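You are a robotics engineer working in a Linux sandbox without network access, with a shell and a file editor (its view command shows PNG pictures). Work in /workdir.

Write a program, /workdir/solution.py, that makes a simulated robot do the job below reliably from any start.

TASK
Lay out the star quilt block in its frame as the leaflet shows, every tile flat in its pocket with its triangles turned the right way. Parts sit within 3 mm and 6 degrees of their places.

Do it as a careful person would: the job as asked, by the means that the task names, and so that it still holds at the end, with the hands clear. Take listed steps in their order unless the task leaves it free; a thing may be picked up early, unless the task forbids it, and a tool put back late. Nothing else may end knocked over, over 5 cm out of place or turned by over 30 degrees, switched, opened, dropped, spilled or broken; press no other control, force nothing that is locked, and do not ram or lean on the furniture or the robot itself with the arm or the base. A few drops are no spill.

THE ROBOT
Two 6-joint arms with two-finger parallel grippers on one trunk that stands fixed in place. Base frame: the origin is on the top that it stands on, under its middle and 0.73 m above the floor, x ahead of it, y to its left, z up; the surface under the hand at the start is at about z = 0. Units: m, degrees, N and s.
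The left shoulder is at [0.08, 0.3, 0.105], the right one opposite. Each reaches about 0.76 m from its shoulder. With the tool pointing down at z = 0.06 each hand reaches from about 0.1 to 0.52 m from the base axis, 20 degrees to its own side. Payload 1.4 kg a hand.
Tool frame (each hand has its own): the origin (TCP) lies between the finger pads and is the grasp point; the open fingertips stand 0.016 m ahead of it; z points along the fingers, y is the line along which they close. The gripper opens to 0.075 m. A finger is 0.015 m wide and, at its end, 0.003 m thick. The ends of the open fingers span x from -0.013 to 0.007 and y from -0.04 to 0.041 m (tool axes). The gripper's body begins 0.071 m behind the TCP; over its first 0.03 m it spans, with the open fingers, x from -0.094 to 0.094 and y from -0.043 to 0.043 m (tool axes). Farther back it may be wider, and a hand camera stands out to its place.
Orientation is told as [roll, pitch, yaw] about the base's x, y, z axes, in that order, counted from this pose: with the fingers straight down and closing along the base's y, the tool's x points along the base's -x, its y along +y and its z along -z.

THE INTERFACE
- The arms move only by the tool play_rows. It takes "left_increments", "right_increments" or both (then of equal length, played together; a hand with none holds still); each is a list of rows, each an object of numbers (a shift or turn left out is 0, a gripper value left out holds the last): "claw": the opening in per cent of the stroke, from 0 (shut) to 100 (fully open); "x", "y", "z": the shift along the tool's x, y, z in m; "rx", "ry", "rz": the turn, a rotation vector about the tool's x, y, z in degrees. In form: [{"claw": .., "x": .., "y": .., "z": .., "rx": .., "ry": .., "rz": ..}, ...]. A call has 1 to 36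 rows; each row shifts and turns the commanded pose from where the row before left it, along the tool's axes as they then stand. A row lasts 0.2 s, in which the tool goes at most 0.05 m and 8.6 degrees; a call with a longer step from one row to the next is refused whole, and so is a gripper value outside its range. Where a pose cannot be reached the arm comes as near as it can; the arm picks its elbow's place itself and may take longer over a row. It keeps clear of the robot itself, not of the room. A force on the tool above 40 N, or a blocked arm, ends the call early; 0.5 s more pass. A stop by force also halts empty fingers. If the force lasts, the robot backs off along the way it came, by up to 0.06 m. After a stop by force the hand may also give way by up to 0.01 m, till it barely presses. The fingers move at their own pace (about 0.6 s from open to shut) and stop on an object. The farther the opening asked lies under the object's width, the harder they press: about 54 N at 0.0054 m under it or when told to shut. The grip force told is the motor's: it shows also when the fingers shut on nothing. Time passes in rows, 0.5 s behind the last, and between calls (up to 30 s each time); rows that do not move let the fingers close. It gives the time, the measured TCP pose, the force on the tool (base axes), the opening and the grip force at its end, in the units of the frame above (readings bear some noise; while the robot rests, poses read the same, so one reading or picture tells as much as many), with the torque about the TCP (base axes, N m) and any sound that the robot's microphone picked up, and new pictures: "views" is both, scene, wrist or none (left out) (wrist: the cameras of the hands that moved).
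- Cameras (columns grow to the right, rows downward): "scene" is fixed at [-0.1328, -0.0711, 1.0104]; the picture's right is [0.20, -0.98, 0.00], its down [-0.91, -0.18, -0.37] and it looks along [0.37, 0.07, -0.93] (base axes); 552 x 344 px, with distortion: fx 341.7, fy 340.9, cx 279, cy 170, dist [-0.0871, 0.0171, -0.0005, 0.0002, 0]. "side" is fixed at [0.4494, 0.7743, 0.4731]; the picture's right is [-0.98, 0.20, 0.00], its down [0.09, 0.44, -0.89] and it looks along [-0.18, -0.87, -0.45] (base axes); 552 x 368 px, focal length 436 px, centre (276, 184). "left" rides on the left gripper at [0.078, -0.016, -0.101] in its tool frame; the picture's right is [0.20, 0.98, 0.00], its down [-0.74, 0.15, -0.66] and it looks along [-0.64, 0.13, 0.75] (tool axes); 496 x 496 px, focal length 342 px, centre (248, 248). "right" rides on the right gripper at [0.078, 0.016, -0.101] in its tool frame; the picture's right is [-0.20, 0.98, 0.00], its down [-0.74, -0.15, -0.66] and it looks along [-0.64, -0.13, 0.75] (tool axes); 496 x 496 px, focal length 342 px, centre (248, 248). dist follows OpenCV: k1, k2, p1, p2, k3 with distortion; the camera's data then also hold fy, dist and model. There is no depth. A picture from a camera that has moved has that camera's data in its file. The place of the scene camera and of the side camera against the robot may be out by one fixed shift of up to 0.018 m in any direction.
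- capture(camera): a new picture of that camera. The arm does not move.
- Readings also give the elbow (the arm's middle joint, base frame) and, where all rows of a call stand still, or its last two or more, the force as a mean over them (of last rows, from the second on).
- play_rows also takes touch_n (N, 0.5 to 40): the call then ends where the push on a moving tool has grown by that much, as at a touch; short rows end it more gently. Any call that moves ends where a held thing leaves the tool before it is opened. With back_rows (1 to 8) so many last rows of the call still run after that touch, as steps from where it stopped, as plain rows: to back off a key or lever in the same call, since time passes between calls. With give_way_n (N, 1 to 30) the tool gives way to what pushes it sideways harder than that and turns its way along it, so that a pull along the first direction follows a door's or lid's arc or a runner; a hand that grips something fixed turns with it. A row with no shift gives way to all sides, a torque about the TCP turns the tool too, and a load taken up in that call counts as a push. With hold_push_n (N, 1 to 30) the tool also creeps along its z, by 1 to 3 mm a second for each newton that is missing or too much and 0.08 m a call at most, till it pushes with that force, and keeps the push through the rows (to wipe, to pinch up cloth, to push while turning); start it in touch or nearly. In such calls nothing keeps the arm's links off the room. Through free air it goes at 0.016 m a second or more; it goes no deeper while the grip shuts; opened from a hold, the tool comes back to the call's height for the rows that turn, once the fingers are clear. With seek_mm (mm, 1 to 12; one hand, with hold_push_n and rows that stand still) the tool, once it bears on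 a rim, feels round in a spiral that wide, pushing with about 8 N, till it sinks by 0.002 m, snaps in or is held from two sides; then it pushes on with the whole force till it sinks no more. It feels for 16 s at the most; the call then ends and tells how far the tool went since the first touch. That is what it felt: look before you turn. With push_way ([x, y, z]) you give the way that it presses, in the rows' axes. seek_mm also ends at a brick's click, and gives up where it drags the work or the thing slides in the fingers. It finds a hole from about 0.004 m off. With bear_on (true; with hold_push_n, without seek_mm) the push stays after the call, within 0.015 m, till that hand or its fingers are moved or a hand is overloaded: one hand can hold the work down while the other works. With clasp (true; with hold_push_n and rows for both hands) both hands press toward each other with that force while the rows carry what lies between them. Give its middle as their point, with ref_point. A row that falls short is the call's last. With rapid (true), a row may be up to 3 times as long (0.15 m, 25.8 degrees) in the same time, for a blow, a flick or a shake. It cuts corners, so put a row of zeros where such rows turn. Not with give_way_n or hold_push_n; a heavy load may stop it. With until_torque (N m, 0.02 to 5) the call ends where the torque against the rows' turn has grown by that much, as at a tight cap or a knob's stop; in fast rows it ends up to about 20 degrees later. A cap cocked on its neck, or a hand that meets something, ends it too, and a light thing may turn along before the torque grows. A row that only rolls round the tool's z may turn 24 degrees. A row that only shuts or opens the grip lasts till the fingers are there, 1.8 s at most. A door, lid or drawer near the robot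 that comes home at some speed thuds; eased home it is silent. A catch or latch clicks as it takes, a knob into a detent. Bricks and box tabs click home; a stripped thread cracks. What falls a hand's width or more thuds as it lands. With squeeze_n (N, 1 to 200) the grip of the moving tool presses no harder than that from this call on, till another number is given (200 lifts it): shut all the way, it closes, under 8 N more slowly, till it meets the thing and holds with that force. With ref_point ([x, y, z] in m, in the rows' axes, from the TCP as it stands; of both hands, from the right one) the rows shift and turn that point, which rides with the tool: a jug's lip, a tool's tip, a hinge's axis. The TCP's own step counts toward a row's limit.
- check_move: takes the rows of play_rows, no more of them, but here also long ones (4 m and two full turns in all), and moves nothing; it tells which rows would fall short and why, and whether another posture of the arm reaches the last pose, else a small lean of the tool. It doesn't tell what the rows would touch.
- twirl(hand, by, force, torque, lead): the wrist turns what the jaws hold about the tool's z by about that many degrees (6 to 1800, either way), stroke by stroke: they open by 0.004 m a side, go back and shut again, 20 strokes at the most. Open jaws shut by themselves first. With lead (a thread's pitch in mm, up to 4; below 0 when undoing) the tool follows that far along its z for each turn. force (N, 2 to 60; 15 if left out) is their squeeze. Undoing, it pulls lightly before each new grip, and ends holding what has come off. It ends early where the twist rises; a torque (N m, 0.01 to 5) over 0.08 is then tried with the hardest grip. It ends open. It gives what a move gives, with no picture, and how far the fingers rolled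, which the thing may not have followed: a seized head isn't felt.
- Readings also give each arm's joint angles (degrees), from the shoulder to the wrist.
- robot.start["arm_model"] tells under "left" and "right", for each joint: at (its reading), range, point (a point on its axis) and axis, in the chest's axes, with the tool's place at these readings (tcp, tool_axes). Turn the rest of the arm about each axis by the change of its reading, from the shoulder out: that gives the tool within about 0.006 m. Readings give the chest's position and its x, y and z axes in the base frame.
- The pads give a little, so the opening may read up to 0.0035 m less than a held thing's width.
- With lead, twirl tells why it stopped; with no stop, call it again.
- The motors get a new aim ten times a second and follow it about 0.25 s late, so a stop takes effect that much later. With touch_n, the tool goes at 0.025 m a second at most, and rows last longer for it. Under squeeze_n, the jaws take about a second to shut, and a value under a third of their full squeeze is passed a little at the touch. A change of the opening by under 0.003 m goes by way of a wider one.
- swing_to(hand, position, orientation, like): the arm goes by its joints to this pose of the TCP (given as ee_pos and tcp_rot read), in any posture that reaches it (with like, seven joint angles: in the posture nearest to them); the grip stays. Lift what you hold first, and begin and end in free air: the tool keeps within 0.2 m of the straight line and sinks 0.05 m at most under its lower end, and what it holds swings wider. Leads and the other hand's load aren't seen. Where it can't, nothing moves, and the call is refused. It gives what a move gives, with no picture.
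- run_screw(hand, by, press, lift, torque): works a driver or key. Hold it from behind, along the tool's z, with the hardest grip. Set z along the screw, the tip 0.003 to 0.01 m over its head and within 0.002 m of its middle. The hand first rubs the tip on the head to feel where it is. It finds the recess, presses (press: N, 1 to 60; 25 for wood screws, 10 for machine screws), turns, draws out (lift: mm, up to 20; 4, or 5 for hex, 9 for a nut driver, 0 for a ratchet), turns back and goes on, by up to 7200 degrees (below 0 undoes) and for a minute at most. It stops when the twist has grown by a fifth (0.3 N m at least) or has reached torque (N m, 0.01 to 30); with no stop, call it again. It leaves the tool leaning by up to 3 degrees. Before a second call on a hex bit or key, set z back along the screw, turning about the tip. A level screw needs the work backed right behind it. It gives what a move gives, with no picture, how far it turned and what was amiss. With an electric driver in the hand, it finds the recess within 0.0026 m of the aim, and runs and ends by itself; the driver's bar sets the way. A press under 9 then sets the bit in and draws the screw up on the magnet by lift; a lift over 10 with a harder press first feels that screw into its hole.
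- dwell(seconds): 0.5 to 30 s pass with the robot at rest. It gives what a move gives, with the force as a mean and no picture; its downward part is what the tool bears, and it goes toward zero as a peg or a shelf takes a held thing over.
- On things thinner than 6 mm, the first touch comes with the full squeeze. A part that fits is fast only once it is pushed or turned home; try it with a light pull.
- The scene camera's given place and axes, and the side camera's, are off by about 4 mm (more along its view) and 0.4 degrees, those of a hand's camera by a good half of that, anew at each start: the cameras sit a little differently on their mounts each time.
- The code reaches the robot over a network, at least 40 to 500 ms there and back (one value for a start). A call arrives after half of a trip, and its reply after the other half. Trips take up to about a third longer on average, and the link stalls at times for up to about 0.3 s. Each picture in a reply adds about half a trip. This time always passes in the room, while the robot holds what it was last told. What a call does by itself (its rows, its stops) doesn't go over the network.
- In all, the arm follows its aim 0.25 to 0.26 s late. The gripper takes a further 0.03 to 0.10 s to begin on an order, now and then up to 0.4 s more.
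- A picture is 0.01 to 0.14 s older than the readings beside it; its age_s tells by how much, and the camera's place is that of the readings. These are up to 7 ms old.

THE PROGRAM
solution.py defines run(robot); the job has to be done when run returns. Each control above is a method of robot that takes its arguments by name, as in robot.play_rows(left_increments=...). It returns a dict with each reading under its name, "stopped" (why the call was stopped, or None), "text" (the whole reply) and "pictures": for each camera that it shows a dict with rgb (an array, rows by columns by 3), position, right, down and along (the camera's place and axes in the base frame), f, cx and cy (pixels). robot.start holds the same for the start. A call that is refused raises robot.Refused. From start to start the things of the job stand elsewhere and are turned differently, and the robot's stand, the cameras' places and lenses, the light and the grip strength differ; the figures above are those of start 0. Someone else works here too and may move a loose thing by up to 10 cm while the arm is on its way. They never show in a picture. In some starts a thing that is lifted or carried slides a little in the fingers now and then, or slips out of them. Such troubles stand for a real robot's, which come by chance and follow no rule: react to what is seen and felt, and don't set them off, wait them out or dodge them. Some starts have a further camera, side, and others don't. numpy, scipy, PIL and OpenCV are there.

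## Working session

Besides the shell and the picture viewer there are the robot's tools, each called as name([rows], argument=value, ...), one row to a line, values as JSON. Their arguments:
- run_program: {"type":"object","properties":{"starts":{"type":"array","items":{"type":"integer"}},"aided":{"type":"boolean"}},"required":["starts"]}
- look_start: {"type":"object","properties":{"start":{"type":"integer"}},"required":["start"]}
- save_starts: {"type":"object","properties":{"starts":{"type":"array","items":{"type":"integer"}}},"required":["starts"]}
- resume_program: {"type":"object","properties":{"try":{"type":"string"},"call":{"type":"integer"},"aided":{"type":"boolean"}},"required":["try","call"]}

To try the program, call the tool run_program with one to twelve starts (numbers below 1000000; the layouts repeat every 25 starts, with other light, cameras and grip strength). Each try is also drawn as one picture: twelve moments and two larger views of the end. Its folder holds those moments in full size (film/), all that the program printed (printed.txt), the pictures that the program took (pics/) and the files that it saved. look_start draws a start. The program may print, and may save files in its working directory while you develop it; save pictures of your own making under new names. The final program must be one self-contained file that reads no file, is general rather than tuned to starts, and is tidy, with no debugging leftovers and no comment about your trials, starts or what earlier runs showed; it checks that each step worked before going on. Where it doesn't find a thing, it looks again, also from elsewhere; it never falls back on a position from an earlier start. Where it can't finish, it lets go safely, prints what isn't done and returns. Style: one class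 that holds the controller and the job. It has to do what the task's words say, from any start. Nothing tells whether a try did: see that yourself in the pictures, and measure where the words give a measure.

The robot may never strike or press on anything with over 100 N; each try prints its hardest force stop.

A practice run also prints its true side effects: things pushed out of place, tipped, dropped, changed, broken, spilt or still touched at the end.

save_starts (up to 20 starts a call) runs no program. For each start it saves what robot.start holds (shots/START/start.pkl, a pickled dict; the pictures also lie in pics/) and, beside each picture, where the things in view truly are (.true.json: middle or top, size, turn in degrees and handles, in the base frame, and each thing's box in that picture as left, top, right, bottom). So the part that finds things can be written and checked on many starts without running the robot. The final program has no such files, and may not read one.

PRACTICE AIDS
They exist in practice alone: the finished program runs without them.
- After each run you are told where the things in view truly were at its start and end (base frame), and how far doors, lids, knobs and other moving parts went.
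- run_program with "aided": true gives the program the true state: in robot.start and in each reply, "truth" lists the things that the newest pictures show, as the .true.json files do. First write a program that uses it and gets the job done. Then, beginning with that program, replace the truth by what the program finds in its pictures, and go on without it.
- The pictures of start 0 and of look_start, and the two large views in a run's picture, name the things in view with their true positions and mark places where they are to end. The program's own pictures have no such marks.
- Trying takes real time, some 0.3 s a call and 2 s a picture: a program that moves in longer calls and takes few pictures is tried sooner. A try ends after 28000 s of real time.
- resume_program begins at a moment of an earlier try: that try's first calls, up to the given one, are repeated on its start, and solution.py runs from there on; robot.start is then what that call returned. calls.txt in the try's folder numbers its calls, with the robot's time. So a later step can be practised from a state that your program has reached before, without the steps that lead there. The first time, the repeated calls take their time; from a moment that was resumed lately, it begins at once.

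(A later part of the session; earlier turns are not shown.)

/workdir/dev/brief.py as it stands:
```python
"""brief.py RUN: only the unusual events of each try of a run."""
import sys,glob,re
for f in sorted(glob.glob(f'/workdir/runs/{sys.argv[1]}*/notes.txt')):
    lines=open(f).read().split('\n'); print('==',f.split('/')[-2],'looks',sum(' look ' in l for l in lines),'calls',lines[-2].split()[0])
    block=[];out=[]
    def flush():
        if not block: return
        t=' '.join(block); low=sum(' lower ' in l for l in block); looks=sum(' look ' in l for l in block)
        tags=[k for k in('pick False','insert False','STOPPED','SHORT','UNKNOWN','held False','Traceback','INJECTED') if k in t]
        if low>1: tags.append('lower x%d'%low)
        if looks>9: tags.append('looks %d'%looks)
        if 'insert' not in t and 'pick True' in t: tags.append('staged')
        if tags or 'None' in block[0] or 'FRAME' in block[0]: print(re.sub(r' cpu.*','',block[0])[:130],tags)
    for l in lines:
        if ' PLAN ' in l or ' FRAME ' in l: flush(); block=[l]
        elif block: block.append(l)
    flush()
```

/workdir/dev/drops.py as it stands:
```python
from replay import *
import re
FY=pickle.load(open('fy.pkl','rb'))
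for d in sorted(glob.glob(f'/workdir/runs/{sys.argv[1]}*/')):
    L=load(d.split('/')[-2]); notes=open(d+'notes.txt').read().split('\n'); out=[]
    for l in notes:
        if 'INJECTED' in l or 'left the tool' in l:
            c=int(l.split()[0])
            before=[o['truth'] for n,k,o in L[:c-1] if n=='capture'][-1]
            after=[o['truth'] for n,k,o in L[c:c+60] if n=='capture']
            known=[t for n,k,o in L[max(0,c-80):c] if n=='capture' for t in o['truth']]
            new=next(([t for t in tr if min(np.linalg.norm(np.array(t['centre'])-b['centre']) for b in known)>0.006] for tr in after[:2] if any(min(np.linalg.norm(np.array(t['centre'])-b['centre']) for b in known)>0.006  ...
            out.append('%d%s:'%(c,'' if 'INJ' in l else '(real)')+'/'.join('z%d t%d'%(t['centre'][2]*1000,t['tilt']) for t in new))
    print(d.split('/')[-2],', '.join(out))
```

```bash
cd /workdir; rm -rf src_v2; cp -r src src_v2; cd dev; python drops.py 020; python t53.py 020 | sed -n 2,7p; cat ends.py | head -30; python brief.py 020 | cut -c1-150 | grep -v "rough .*\['pick False'\]" | grep -v "INJECTED" | grep -v "STRAY.*'staged'\]" | grep -v FRAME | grep -v "\['looks 1[0-3]'\]" | head -120
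```

```text
020_start62 96:z28 t17, 293:z29 t0, 344:z21 t0, 512:z39 t45
020_start63 41:z36 t0, 194:z36 t0, 310:z31 t6, 411:z21 t0
020_start64 296:z21 t0, 423:z41 t28, 502:z31 t32
020_start65 307:z21 t0, 466:z49 t0
020_start66 188:z36 t34, 328:z21 t0, 401:z41 t0, 572:z49 t0
020_start67 241:z21 t0
020_start68 237:z29 t0, 465:z21 t0
020_start69 136:z36 t0, 208:z41 t0, 286:z41 t30, 391:z36 t1
020_start70 118:z29 t0, 169:z49 t0, 338:z21 t0, 621:z21 t0
020_start71 384:z29 t17, 433:z49 t0, 507:z49 t0
020_start72 103:z43 t37, 218:z21 t0, 270:z40 t24, 382:z36 t0
020_start73 236:z21 t0, 348:z29 t0
"""ends.py RUN: tiles not seated at the end, and where each injected drop landed (aided runs)."""
from replay import *
for d in sorted(glob.glob(f'/workdir/runs/{sys.argv[1]}*/log.pkl')):
    L=pickle.load(open(d,'rb')); print('==',d.split('/')[-2],len(L))
    tr=[o['truth'] for n,k,o in L if n=='capture' and 'truth' in o]
    seen=set()
    for i,(n,k,o) in enumerate(L):
        if n!='capture': continue
        for t in o['truth']:
            if t['tilt']>22 or (0.0305<t['centre'][2] and t['tilt']>6):
                key=(t['name'],round(t['centre'][0],2),round(t['centre'][1],2),round(t['tilt']/8))
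                if key not in seen: seen.add(key); print('  ',i+1,t['name'][:5],t['centre'],'yaw',t['yaw'],'tilt',t['tilt'])
== 020_start62 looks 123 calls 600
517 PLAN green right (295.7 11.6 30.2 y-2.3 t16.1)  wary grasp 1 ('STRAY', array([-20.,   0.,   0.])) ->  ['pick False']
== 020_start63 looks 152 calls 824
69 PLAN blue right (132.9 -45.3 9.2 y46.2 t0.0)  wary grasp 0 (0, 0, 0) -> (2, 2) ['insert False', 'looks 11']
514 PLAN gold left (154.0 -209.4 16.0 y146.6 t14.2)   grasp 2 (-20, 0, 0) -> (0, 2) ['pick False']
550 PLAN gold right (154.0 -209.4 16.0 y146.6 t14.2)   grasp 3 (-10, 0, 0) -> (0, 2) ['pick False']
555 PLAN gold right (154.0 -209.4 16.0 y146.6 t14.2)   grasp 3 (0, 0, 0) -> (0, 2) ['pick False']
560 PLAN gold right (154.0 -209.4 16.0 y146.6 t14.2)   grasp 2 (-10, 0, 0) -> (0, 2) ['pick False']
565 PLAN gold left (154.0 -209.4 16.0 y146.6 t14.2)   grasp 1 (-20, 0, 0) -> (0, 2) ['pick False']
570 PLAN gold right (154.0 -209.4 16.0 y146.6 t14.2)   grasp 3 (-20, 0, 0) -> (0, 2) ['pick False']
575 PLAN gold right (154.0 -209.4 16.0 y146.6 t14.2)   grasp 2 (0, 0, 0) -> (0, 2) ['pick False']
580 PLAN gold right (154.0 -209.4 16.0 y146.6 t14.2)   grasp 2 (-20, 0, 0) -> (0, 2) ['pick False']
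585 PLAN gold right (154.0 -209.4 16.0 y146.6 t14.2)   grasp 3 (10, 0, 0) -> (225.6 -168.2 21.0 y-178.7 t0.0) ['pick False']
590 PLAN gold right (154.0 -209.4 16.0 y146.6 t14.2)   grasp 0 (0, 0, 0) -> (266.5 -207.2 21.0 y-88.7 t0.0) ['pick False']
595 PLAN gold right (154.0 -209.4 16.0 y146.6 t14.2)   grasp 2 (10, 0, 0) -> (225.6 -168.2 21.0 y-178.7 t0.0) ['pick False']
600 PLAN gold right (154.0 -209.4 16.0 y146.6 t14.2)   grasp 0 (-10, 0, 0) -> (267.4 -247.2 21.0 y91.3 t0.0) ['pick False']
605 PLAN gold right (154.0 -209.4 16.0 y146.6 t14.2)   grasp 0 (10, 0, 0) -> (265.6 -167.2 21.0 y-88.7 t0.0) ['pick False']
610 PLAN gold right (154.0 -209.4 16.0 y146.6 t14.2)   grasp 3 (20, 0, 0) -> (225.6 -168.2 21.0 y-178.7 t0.0) ['pick False']
615 PLAN gold right (154.0 -209.4 16.0 y146.6 t14.2)   grasp 2 (20, 0, 0) -> (225.6 -168.2 21.0 y-88.7 t0.0) ['pick False']
620 PLAN gold right (154.0 -209.4 16.0 y146.6 t14.2)   grasp 0 (-20, 0, 0) -> (217.9 161.7 21.0 y91.3 t0.0) ['pick False']
625 PLAN gold right (154.0 -209.4 16.0 y146.6 t14.2)   grasp 3 (15, 0.011, 0) -> (225.6 -168.2 21.0 y-178.7 t0.0) ['staged']
== 020_start64 looks 136 calls 679
372 PLAN gold right (241.3 -554.0 24.5 y-25.1 t12.6)   grasp 3 (-10, 0, 0) -> (0, 1) ['lower x2']
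532 PLAN green right (294.8 51.6 20.7 y3.1 t0.0)  wary grasp 1 (-10, 0, 0) -> (0, 3) ['insert False']
== 020_start65 looks 151 calls 855
131 PLAN blue left (143.7 -224.0 16.8 y148.8 t14.9)   grasp 1 (-20, 0, 0) -> (1, 2) ['pick False']
134 PLAN blue right (143.7 -224.0 16.8 y148.8 t14.9)   grasp 3 (-10, 0, 0) -> (1, 2) ['pick False']
141 PLAN blue right (143.7 -224.0 16.8 y148.8 t14.9)   grasp 3 (10, 0, 0) -> (1, 2) ['pick False']
146 PLAN blue right (143.7 -224.0 16.8 y148.8 t14.9)   grasp 2 (0, 0, 0) -> (1, 2) ['pick False']
151 PLAN blue right (143.7 -224.0 16.8 y148.8 t14.9)   grasp 2 (-10, 0, 0) -> (1, 2) ['pick False']
156 PLAN blue right (143.7 -224.0 16.8 y148.8 t14.9)   grasp 2 (10, 0, 0) -> (1, 2) ['pick False']
161 PLAN blue right (143.7 -224.0 16.8 y148.8 t14.9)   grasp 3 (-20, 0, 0) -> (1, 2) ['pick False']
166 PLAN blue right (143.7 -224.0 16.8 y148.8 t14.9)   grasp 2 (-20, 0, 0) -> (1, 2) ['pick False']
171 PLAN blue right (143.7 -224.0 16.8 y148.8 t14.9)   grasp 3 (20, 0, 0) -> (1, 2) ['pick False']
176 PLAN blue right (143.7 -224.0 16.8 y148.8 t14.9)   grasp 0 (0, 0, 0) -> (293.2 -299.0 21.0 y89.8 t0.0) ['pick False']
181 PLAN blue right (143.7 -224.0 16.8 y148.8 t14.9)   grasp 0 (-10, 0, 0) -> (293.2 -299.0 21.0 y89.8 t0.0) ['pick False']
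186 PLAN blue right (143.7 -224.0 16.8 y148.8 t14.9)   grasp 0 (10, 0, 0) -> (293.2 -299.0 21.0 y89.8 t0.0) ['pick False']
191 PLAN blue right (143.7 -224.0 16.8 y148.8 t14.9)   grasp 0 (-20, 0, 0) -> (293.2 -299.0 21.0 y89.8 t0.0) ['pick False']
196 PLAN blue right (143.7 -224.0 16.8 y148.8 t14.9)   grasp 2 (20, 0, 0) -> (213.6 -218.7 21.0 y179.8 t0.0) ['pick False']
201 PLAN blue right (143.7 -224.0 16.8 y148.8 t14.9)   grasp 3 (15, 0.011, 0) -> (213.6 -218.7 21.0 y179.8 t0.0) ['pick False', 'SHORT']
209 PLAN blue right (141.1 -226.3 18.0 y149.2 t16.1)   grasp 0 (20, 0, 0) -> (293.2 -299.0 21.0 y89.8 t0.0) ['pick False']
214 PLAN blue right (141.1 -226.3 18.0 y149.2 t16.1)   grasp 2 (15, 0.011, 0) -> (213.6 -218.7 21.0 y179.8 t0.0) ['staged']
374 PLAN gold left (274.4 274.4 19.0 y-25.1 t0.0) rough  grasp 0 (0, 0, 0) -> (1, 0) ['lower x2']
498 PLAN gold right (130.9 -421.4 9.7 y108.3 t0.0)  wary grasp 2 (-10, 0, 0) -> (0, 2) ['pick False']
562 PLAN gold left (296.8 55.0 16.4 y57.7 t0.0)  wary grasp 0 ('STRAY', array([10., 12.,  0.])) ->  ['pick False']
565 PLAN gold left (296.8 55.0 16.4 y57.7 t0.0)  wary grasp 2 ('STRAY', array([-10., -12.,   0.])) ->  ['pick False']
568 PLAN gold left (296.8 55.0 16.4 y57.7 t0.0)  wary grasp 3 ('STRAY', array([-10.,  12.,   4.])) ->  ['pick False']
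571 PLAN gold right (296.8 55.0 16.4 y57.7 t0.0)  wary grasp 0 ('STRAY', array([-10.,  12.,   4.])) ->  ['pick False']
576 PLAN gold right (296.8 55.0 16.4 y57.7 t0.0)  wary grasp 1 ('STRAY', array([  0., -12.,   4.])) ->  ['pick False']
579 PLAN gold right (296.8 55.0 16.4 y57.7 t0.0)  wary grasp 3 ('STRAY', array([-10.,  12.,   4.])) ->  ['pick False']
582 PLAN gold left (296.8 55.0 16.4 y57.7 t0.0)  wary grasp 0 ('STRAY', array([10., 12.,  0.])) ->  ['pick False']
587 PLAN gold left (296.8 55.0 16.4 y57.7 t0.0)  wary grasp 2 ('STRAY', array([-10., -12.,   0.])) ->  ['pick False']
627 PLAN green left (300.6 179.2 21.2 y-160.9 t0.0)  wary grasp 2 (0, 0, 0) -> (3, 0) ['insert False']
692 PLAN green left (402.0 211.7 16.1 y144.5 t0.0)  wary grasp 2 (-20, 0, 0) -> (3, 3) ['lower x2']
749 PLAN green left (140.5 248.7 6.9 y-79.6 t0.0)  wary grasp 0 (-10, 0, 0) -> (0, 0) ['pick False']
754 PLAN green left (140.5 248.7 6.9 y-79.6 t0.0)  wary grasp 1 (-20, 0, 0) -> (0, 0) ['pick False']
759 PLAN green left (140.5 248.7 6.9 y-79.6 t0.0)  wary grasp 0 (-20, 0, 0) -> (0, 0) ['pick False']
764 PLAN green left (140.5 248.7 6.9 y-79.6 t0.0)  wary grasp 1 (0, 0, 0) -> (215.0 111.3 21.0 y179.8 t0.0) ['pick False', 'SHORT']
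769 PLAN green left (137.2 251.2 5.7 y-80.0 t0.0)  wary grasp 0 (0, 0, 0) -> (215.0 111.3 21.0 y-0.2 t0.0) ['pick False']
774 PLAN green left (137.2 251.2 5.7 y-80.0 t0.0)  wary grasp 0 (10, 0, 0) -> (255.3 191.2 21.0 y89.8 t0.0) ['pick False']
779 PLAN green left (137.2 251.2 5.7 y-80.0 t0.0)  wary grasp 1 (10, 0, 0) -> (255.3 191.2 21.0 y-0.2 t0.0) ['staged']
== 020_start66 looks 153 calls 828
370 PLAN gold left (144.8 184.7 17.2 y-32.1 t13.7)   grasp 0 (0, 0, 0) -> (3, 2) ['pick False']
375 PLAN gold left (189.7 265.8 22.0 y-100.0 t0.0)   grasp 1 (0, 0, 0) -> (1, 0) ['pick False']
498 PLAN gold left (189.7 265.8 22.0 y-100.0 t0.0)   grasp 1 (-10, 0, 0) -> (1, 0) ['pick False']
505 PLAN gold left (144.8 184.7 17.2 y-32.1 t13.7)   grasp 0 (-10, 0, 0) -> (1, 0) ['pick False']
510 PLAN gold left (189.7 265.8 22.0 y-100.0 t0.0)   grasp 0 (0, 0, 0) -> (1, 0) ['pick False']
515 PLAN gold right (144.8 184.7 17.2 y-32.1 t13.7)   grasp 1 (-20, 0, 0) -> (1, 0) ['pick False']
516 PLAN gold left (144.8 184.7 17.2 y-32.1 t13.7)   grasp 3 (-10, 0, 0) -> (2, 3) ['pick False']
521 PLAN gold left (144.8 184.7 17.2 y-32.1 t13.7)   grasp 1 (0, 0, 0) -> (1, 0) ['pick False']
552 PLAN gold left (190.8 264.5 22.2 y-100.3 t0.0)   grasp 2 (-10, 0, 0) -> (2, 3) ['pick False']
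579 PLAN gold None 0 []
582 PLAN gold None 0 []
587 PLAN gold None 0 []
593 PLAN gold None 0 []
623 PLAN gold right (127.6 -1.9 9.7 y-136.4 t0.0)  wary grasp 3 (0, 0, 0) -> (2, 3) ['pick False']
== 020_start67 looks 123 calls 626
443 PLAN green left (176.0 240.1 20.4 y40.5 t0.0)   grasp 3 (0, 0, 0) -> (3, 0) ['pick False']
451 PLAN green left (176.0 240.1 20.4 y40.5 t0.0)   grasp 3 (-10, 0, 0) -> (0, 0) ['pick False']
456 PLAN green left (176.0 240.1 20.4 y40.5 t0.0)   grasp 3 (10, 0, 0) -> (3, 0) ['pick False', 'SHORT']
497 PLAN green left (175.7 239.7 21.4 y40.5 t0.0)   grasp 0 (-10, 0, 0) -> (0, 0) ['pick False']
532 PLAN green left (179.5 242.1 22.5 y-49.1 t0.0)   grasp 1 (-10, 0, 0) -> (0, 0) ['pick False', 'SHORT']
539 PLAN green left (174.1 240.7 20.9 y-49.6 t0.0)   grasp 0 (-20, 0, 0) -> (0, 0) ['pick False']
544 PLAN green left (174.1 240.7 20.9 y-49.6 t0.0)   grasp 1 (-20, 0, 0) -> (0, 0) ['pick False']
549 PLAN green left (174.1 240.7 20.9 y-49.6 t0.0)   grasp 0 (10, 0, 0) -> (227.0 65.5 21.0 y-1.9 t0.0) ['pick False']
554 PLAN green left (174.1 240.7 20.9 y-49.6 t0.0)   grasp 1 (0, 0, 0) -> (227.0 65.5 21.0 y178.1 t0.0) ['staged']
== 020_start68 looks 123 calls 568
546 PLAN blue right (266.1 -225.6 29.3 y89.7 t0.0)  wary grasp 2 ('STRAY', array([0., 0., 0.])) ->  ['pick False']
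== 020_start69 looks 149 calls 746
291 PLAN gold right (222.1 134.8 41.0 y12.6 t27.7)  wary grasp 0 ('STRAY', array([20.,  0.,  0.])) ->  ['pick False']
555 PLAN gold right (195.0 -297.6 15.2 y84.6 t0.0)   grasp 3 (-10, 0, 0) -> (2, 3) ['pick False']
626 PLAN green left (121.9 432.8 9.7 y70.1 t0.0)   grasp 0 (0, 0, 0) -> (3, 0) ['pick False']
662 PLAN green left (121.9 432.8 9.7 y70.1 t0.0)   grasp 0 (-10, 0, 0) -> (0, 0) ['pick False']
== 020_start70 looks 144 calls 786
226 PLAN blue left (284.3 121.6 29.7 y-2.5 t5.6)  wary grasp 3 ('STRAY', array([-10.,   0.,   0.])) ->  ['pick False']
376 PLAN gold left (140.1 104.7 9.3 y176.9 t0.0)   grasp 2 (-10, 0, 0) -> (0, 2) ['lower x3', 'looks 11']
426 PLAN gold left (165.2 331.6 15.8 y-48.0 t11.9)   grasp 1 (0, 0, 0) -> (2, 0) ['pick False']
431 PLAN gold left (165.2 331.6 15.8 y-48.0 t11.9)   grasp 1 (-10, 0, 0) -> (2, 0) ['pick False']
436 PLAN gold left (165.2 331.6 15.8 y-48.0 t11.9)   grasp 1 (10, 0, 0) -> (2, 0) ['pick False']
441 PLAN gold left (165.2 331.6 15.8 y-48.0 t11.9)   grasp 0 (0, 0, 0) -> (3, 1) ['pick False']
454 PLAN gold left (151.4 239.9 18.8 y5.7 t4.6)   grasp 0 (0, 0, 0) -> (3, 1) ['pick False']
459 PLAN gold left (151.4 239.9 18.8 y5.7 t4.6)   grasp 3 (10, 0, 0) -> (2, 0) ['pick False']
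464 PLAN gold left (151.4 239.9 18.8 y5.7 t4.6)   grasp 0 (-10, 0, 0) -> (3, 1) ['pick False']
500 PLAN gold left (165.2 331.6 15.8 y-48.0 t11.9)   grasp 2 (0, 0, 0) -> (2, 0) ['pick False']
505 PLAN gold left (165.2 331.6 15.8 y-48.0 t11.9)   grasp 1 (-20, 0, 0) -> (2, 0) ['pick False']
510 PLAN gold left (165.2 331.6 15.8 y-48.0 t11.9)   grasp 2 (-10, 0, 0) -> (2, 0) ['pick False']
515 PLAN gold left (165.2 331.6 15.8 y-48.0 t11.9)   grasp 1 (20, 0, 0) -> (2, 0) ['pick False', 'SHORT']
522 PLAN gold left (166.1 332.1 15.5 y-48.1 t12.7)   grasp 2 (10, 0, 0) -> (2, 0) ['pick False']
527 PLAN gold left (166.1 332.1 15.5 y-48.1 t12.7)   grasp 0 (-10, 0, 0) -> (240.8 344.4 21.0 y-2.4 t0.0) ['pick False']
532 PLAN gold left (166.1 332.1 15.5 y-48.1 t12.7)   grasp 0 (10, 0, 0) -> (240.8 344.4 21.0 y-2.4 t0.0) ['pick False']
537 PLAN gold left (166.1 332.1 15.5 y-48.1 t12.7)   grasp 0 (20, 0, 0) -> (277.4 262.9 21.0 y-92.4 t0.0) ['pick False']
542 PLAN gold left (166.1 332.1 15.5 y-48.1 t12.7)   grasp 1 (20, 0, 0) -> (2, 0) ['pick False']
547 PLAN gold left (166.1 332.1 15.5 y-48.1 t12.7)   grasp 0 (-20, 0, 0) -> (240.8 344.4 21.0 y-2.4 t0.0) ['pick False']
552 PLAN gold left (166.1 332.1 15.5 y-48.1 t12.7)   grasp 0 (15, 0.011, 0) -> (277.4 262.9 21.0 y-92.4 t0.0) ['pick False', 'SHORT']
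557 PLAN gold left (166.8 332.6 16.4 y-48.4 t12.4)   grasp 2 (20, 0, 0) -> (240.8 344.4 21.0 y-92.4 t0.0) ['pick False']
562 PLAN gold left (166.8 332.6 16.4 y-48.4 t12.4)   grasp 1 (15, 0.011, 0) -> (240.8 344.4 21.0 y-2.4 t0.0) ['staged']
697 PLAN green left (171.5 437.2 15.0 y35.1 t12.9)   grasp 0 (-10, 0, 0) -> (0, 0) ['pick False']
== 020_start71 looks 137 calls 663
== 020_start72 looks 154 calls 772
567 PLAN green left (427.5 173.6 21.6 y-17.1 t0.0)   grasp 1 (0, 0, 0) -> (3, 0) ['insert False', 'held False']Traceback (most recent call last):
  File "/workdir/dev/t53.py", line 14, in <module>
    i=max(j for j in range(c-7,c) if L[j][0]=='play_rows' and sum('claw' in r for r in list(L[j][1].values())[0])==4)
ValueError: max() iterable argument is empty
```

```bash
cd /workdir && cat dev/build.sh && wc -l src/*.py && cat src/1head.py
```

```text
#!/bin/bash
cd /workdir; cat src/[1-6]*.py > solution.py
if [ "$1" = dev ]; then cat dev/tail.py >> solution.py; [ -n "$2" ] && echo "Dev.LIMIT = $2" >> solution.py; fi
python -m py_compile solution.py && wc -l solution.py
  193 src/1head.py
  237 src/2arm.py
  326 src/3see.py
  286 src/4world.py
  176 src/5plan.py
  306 src/6job.py
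 1524 total
"""Lay out the star quilt block: blue pinwheel, gold points, green corners.

The scene camera gives the rough layout. Each hand camera is then fitted to the
known shapes (fingers, frame, tiles), which tells where the hand truly is, so
every grasp and every insertion is steered by sight and checked afterwards.
Poses are 4 x 4 matrices in the base frame, in metres and radians.
"""
from types import SimpleNamespace as Record

import cv2
import numpy as np
from scipy.optimize import linear_sum_assignment
from scipy.spatial.transform import Rotation

HANDS = ("left", "right")
SIDE = {"left": 1, "right": -1}
DEG = np.pi / 180
DOWN = np.diag([-1.0, 1.0, -1.0])

# A tile's coloured corner is at (+x, +y) in its own axes.
HALF = np.array([0.022, 0.022, 0.010])
SQUARE = np.array([[1, 1, 1], [-1, 1, 1], [-1, -1, 1], [1, -1, 1]])
CORNERS = np.vstack([SQUARE * [0.02186, 0.02186, 0.010], SQUARE * [0.0216, 0.0216, -0.009]])
FACE_NORMALS = np.array([[0, 0, 1], [0, 0, 1], [0, 1, 0], [-1, 0, 0],
                         [0, -1, 0], [1, 0, 0], [0, 0, -1]], float)
OUTSIDE, FLANK, CREAM, PRINT = range(4)
# The colour step from each print to its surroundings, chosen to be blind to the printed dots.
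FADE = {"blue": (0.5, 0, -1), "gold": (-1, -0.3, 0.35), "green": (0.5, -1, 0.3)}
# Each edge: its two corners, the face on its left and the face on its right.
EDGES = np.array([[0, 1, 0, 2], [1, 2, 1, 3], [2, 3, 1, 4], [3, 0, 0, 5], [1, 3, 0, 1],
                  [4, 5, 2, 6], [5, 6, 3, 6], [6, 7, 4, 6], [7, 4, 5, 6],
                  [0, 4, 2, 5], [1, 5, 3, 2], [2, 6, 4, 3], [3, 7, 5, 4]])
# Four spots on each face, at which its colour is tried.
SPOTS = np.array([[[13, 13, 10], [15, -7, 10], [-7, 15, 10], [5, 5, 10]],
                  [[-13, -13, 10], [-15, 7, 10], [7, -15, 10], [-5, -5, 10]],
                  *(SQUARE[:, [0, 2, 1]] * [14, 22, 4] @ Rotation.from_euler("z", angle, degrees=True).as_matrix()
                    for angle in (0, 270, 180, 90)),
                  SQUARE * [13, 13, -10]]).reshape(-1, 3) * 1e-3

# The frame and its surroundings, in the frame's axes: the origin lies on the table under its middle.
PITCH = 0.0525
BAR = ((0.0036, 0.0246), (0.0026, 0.0258))
FRAME_BOX = np.array([0.1125, 0.1125, 0.026])
BOARD_BOX = np.array([0.125, 0.335, 0.011])
SEAT = 0.029
PLAY = np.array([0.0008, 0.0008, 1.5 * DEG])
LEAFLET_FOOT, LEAFLET_SLOPE, LEAFLET_HALF, LEAFLET_TOP = 0.128, 0.6, 0.215, 0.27
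BACK_WALL, SIDE_WALL = 0.33, -0.58

# The leaflet's block, far row first: each tile's colour and where its coloured corner points.
PATTERN = (("green NW", "gold SW", "gold SE", "green NW"),
           ("gold NE", "blue NE", "blue SE", "gold NW"),
           ("gold SE", "blue NW", "blue SW", "gold SW"),
           ("green NW", "gold NW", "gold NE", "green NW"))
QUARTERS = {"NW": 0, "SW": 1, "SE": 2, "NE": 3}
COLOURS = ("blue", "gold", "green")

# The hand camera, the outline of one shut finger and the hand's hull, in tool axes.
CAMERA_AT = np.array([0.0782, -0.0163, -0.1002])
CAMERA_AXES = np.array([[0.2030, 0.9792, 0.0], [-0.7386, 0.1531, -0.6565], [-0.6429, 0.1333, 0.7543]])
FINGER = np.array([[6.6, 21.7, -46.3], [6.5, 7.2, -11.7], [6.4, 2.4, 15.7],
                   [5.4, 0.0, 15.5], [-7.1, 0.0, 14.9], [-45.2, 1.8, -29.9]]) * 1e-3
FINGER_ROOT = np.array([[-70, 2, -60], [7, 0, -66], [7, 26, -66]]) * 1e-3
FINGER_HULL = np.array([[6.5, 2.4, 15.5], [-7, 1.5, 15], [0, 0, 15.5], [6.5, 4.2, 5], [-15, 2, 5],
                        [6.5, 7, -12], [-23, 3, -4], [-33, 3, -15], [-45, 4, -30], [-58, 4, -36],
                        [-70, 5, -42], [-82, 5, -47], [-94, 6, -52], [7, 26, -60], [-45, 20, -60]]) * 1e-3
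BODY_HULL = np.array([[-94, 43, -71], [-94, 15, -71], [94, 30, -90], [94, 0, -90], [50, 20, -110]]) * 1e-3
BODY_ROW = 377
WRIST = np.array([-0.044, 0, 0])
FINGERTIP = 0.0155
PAD_GIVE = 0.0004
STROKE = 0.075

# The arms. What is learnt of each: joint offsets, sag of three joints, the camera's turn,
# and a joint error that is forgotten as the joint moves on.
JOINTS = [0, 1, 3, 4, 5, 6]
BACKLASH = np.array([0.14, 0.04, 0.02, 0.04, 0.03, 0.06]) * DEG
ARM_DOUBT = np.r_[[2.0] * 6, [3.0] * 3, [0.25] * 3, 0.08, 0.3, 0.3, 0.3, 0.12, 0.12] * DEG
ARM_MEMORY = np.r_[[np.inf] * 12, 1, 15, 15, 15, 1, 1] * DEG
FRAME_DOUBT = np.array([0.015, 0.015, 2 * DEG])
# How far the hand may trail its command in free air.
LAG = np.r_[[0.005] * 3, [1 * DEG] * 3]
MAST = np.array([0.0, 0.0])

# The height of the fingertips on the way: as a rule, and while a tile may stand or lean somewhere.
LOW_ROAD, HIGH_ROAD = 0.068, 0.105
# Grasp styles: lean about the closing line, shift off the middle, skew to the flanks, and cost.
# The shifted ones are for tiles in cramped places, which are then put down and gripped anew.
STYLES = ((0, 0, 0, 0), (-10, 0, 0, 0.2), (10, 0, 0, 0.3), (-20, 0, 0, 0.7), (20, 0, 0, 0.9),
          (15, 0.011, 0, 1.5), (25, 0.011, 0, 2), (15, 0.009, 20, 3), (15, 0.009, -20, 3),
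          (25, 0.009, 20, 3.5), (25, 0.009, -20, 3.5))
CRAMPED = np.array(STYLES)[:, 1] > 0
# Holds for stray tiles: lean about the closing line, shift along the flank, and how much shallower.
HOLDS = np.array([(lean * DEG, along, back) for lean in range(-180, 180, 10)
                  for along in (-0.012, 0, 0.012) for back in (0, 0.004)])
STEEP = 24 * DEG
REGRIP = 4.0
NEVER = 1000.0
PATIENCE = 600.0


def pose(turn=np.eye(3), at=(0, 0, 0)):
    out = np.tile(np.eye(4), np.shape(turn)[:-2] + (1, 1))
    out[..., :3, :3], out[..., :3, 3] = turn, at
    return out


def spin(vector):
    return Rotation.from_rotvec(vector).as_matrix()


def turn_of(matrix):
    return Rotation.from_matrix(matrix[..., :3, :3]).as_rotvec()


def flat(x, y, z, yaw):
    return pose(spin([0, 0, yaw]), (x, y, z))


def inverse(T):
    return pose(T[:3, :3].T, -T[:3, :3].T @ T[:3, 3])


def carry(T, points):
    if T.ndim > 2:
        return points @ T[:, :3, :3].transpose(0, 2, 1) + T[:, None, :3, 3]
    return points @ T[:3, :3].T + T[:3, 3]


def raised(T, height):
    out = T.copy()
    out[..., 2, 3] += height
    return out


def nudged(T, step, pivot=None):
    """T shifted by step[:3] and turned by step[3:] about the pivot (base axes)."""
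    pivot = T[:3, 3] if pivot is None else pivot
    turn = spin(step[3:])
    return pose(turn @ T[:3, :3], turn @ (T[:3, 3] - pivot) + pivot + step[:3])


def gap(T, goal):
    """The step that nudges T onto the goal."""
    turn = turn_of(goal[..., :3, :3] @ np.swapaxes(T[..., :3, :3], -1, -2))
    return np.concatenate([goal[..., :3, 3] - T[..., :3, 3], turn], -1)


def apart(A, B):
    """The level distance between two poses."""
    return np.linalg.norm(A[..., :2, 3] - B[..., :2, 3], axis=-1)


def yaw_of(T):
    return np.arctan2(T[..., 1, 0] - T[..., 0, 1], T[..., 0, 0] + T[..., 1, 1])


def tilt_of(T):
    return np.arccos(np.clip(T[..., 2, 2], -1, 1))


def heights(T):
    """The heights of a tile's corners."""
    return carry(T, HALF * np.sign(CORNERS))[..., 2]


def wrap(angle, period=2 * np.pi):
    return (angle + period / 2) % period - period / 2


def ramp(value, low, high):
    return np.clip((value - low) / (high - low), 0, 1)


def above_box(points, half):
    """The distance from a box that is open downwards; negative inside."""
    out = np.concatenate([np.abs(points[..., :2]), points[..., 2:]], -1) - half
    return np.linalg.norm(np.maximum(out, 0), axis=-1) + np.minimum(out.max(-1), 0)


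def spread(shift, turn):
    """A covariance from deviations in millimetres and degrees."""
    return np.diag(np.r_[np.ones(3) * shift * 1e-3, np.ones(3) * turn * DEG] ** 2)


def sample(image, uv):
    """Bilinear values of an image at pixel places of any shape; 0 outside."""
    points = np.clip(uv, -99, 9999).reshape(-1, 2).astype(np.float32) - 0.5
    count = len(points)
    points = np.pad(points, ((0, -count % 512 + 512 * (count == 0)), (0, 0))).reshape(-1, 512, 2)
    values = cv2.remap(image, points, None, cv2.INTER_LINEAR)
    return values.reshape((-1,) + image.shape[2:])[:count].reshape(uv.shape[:-1] + image.shape[2:])
```

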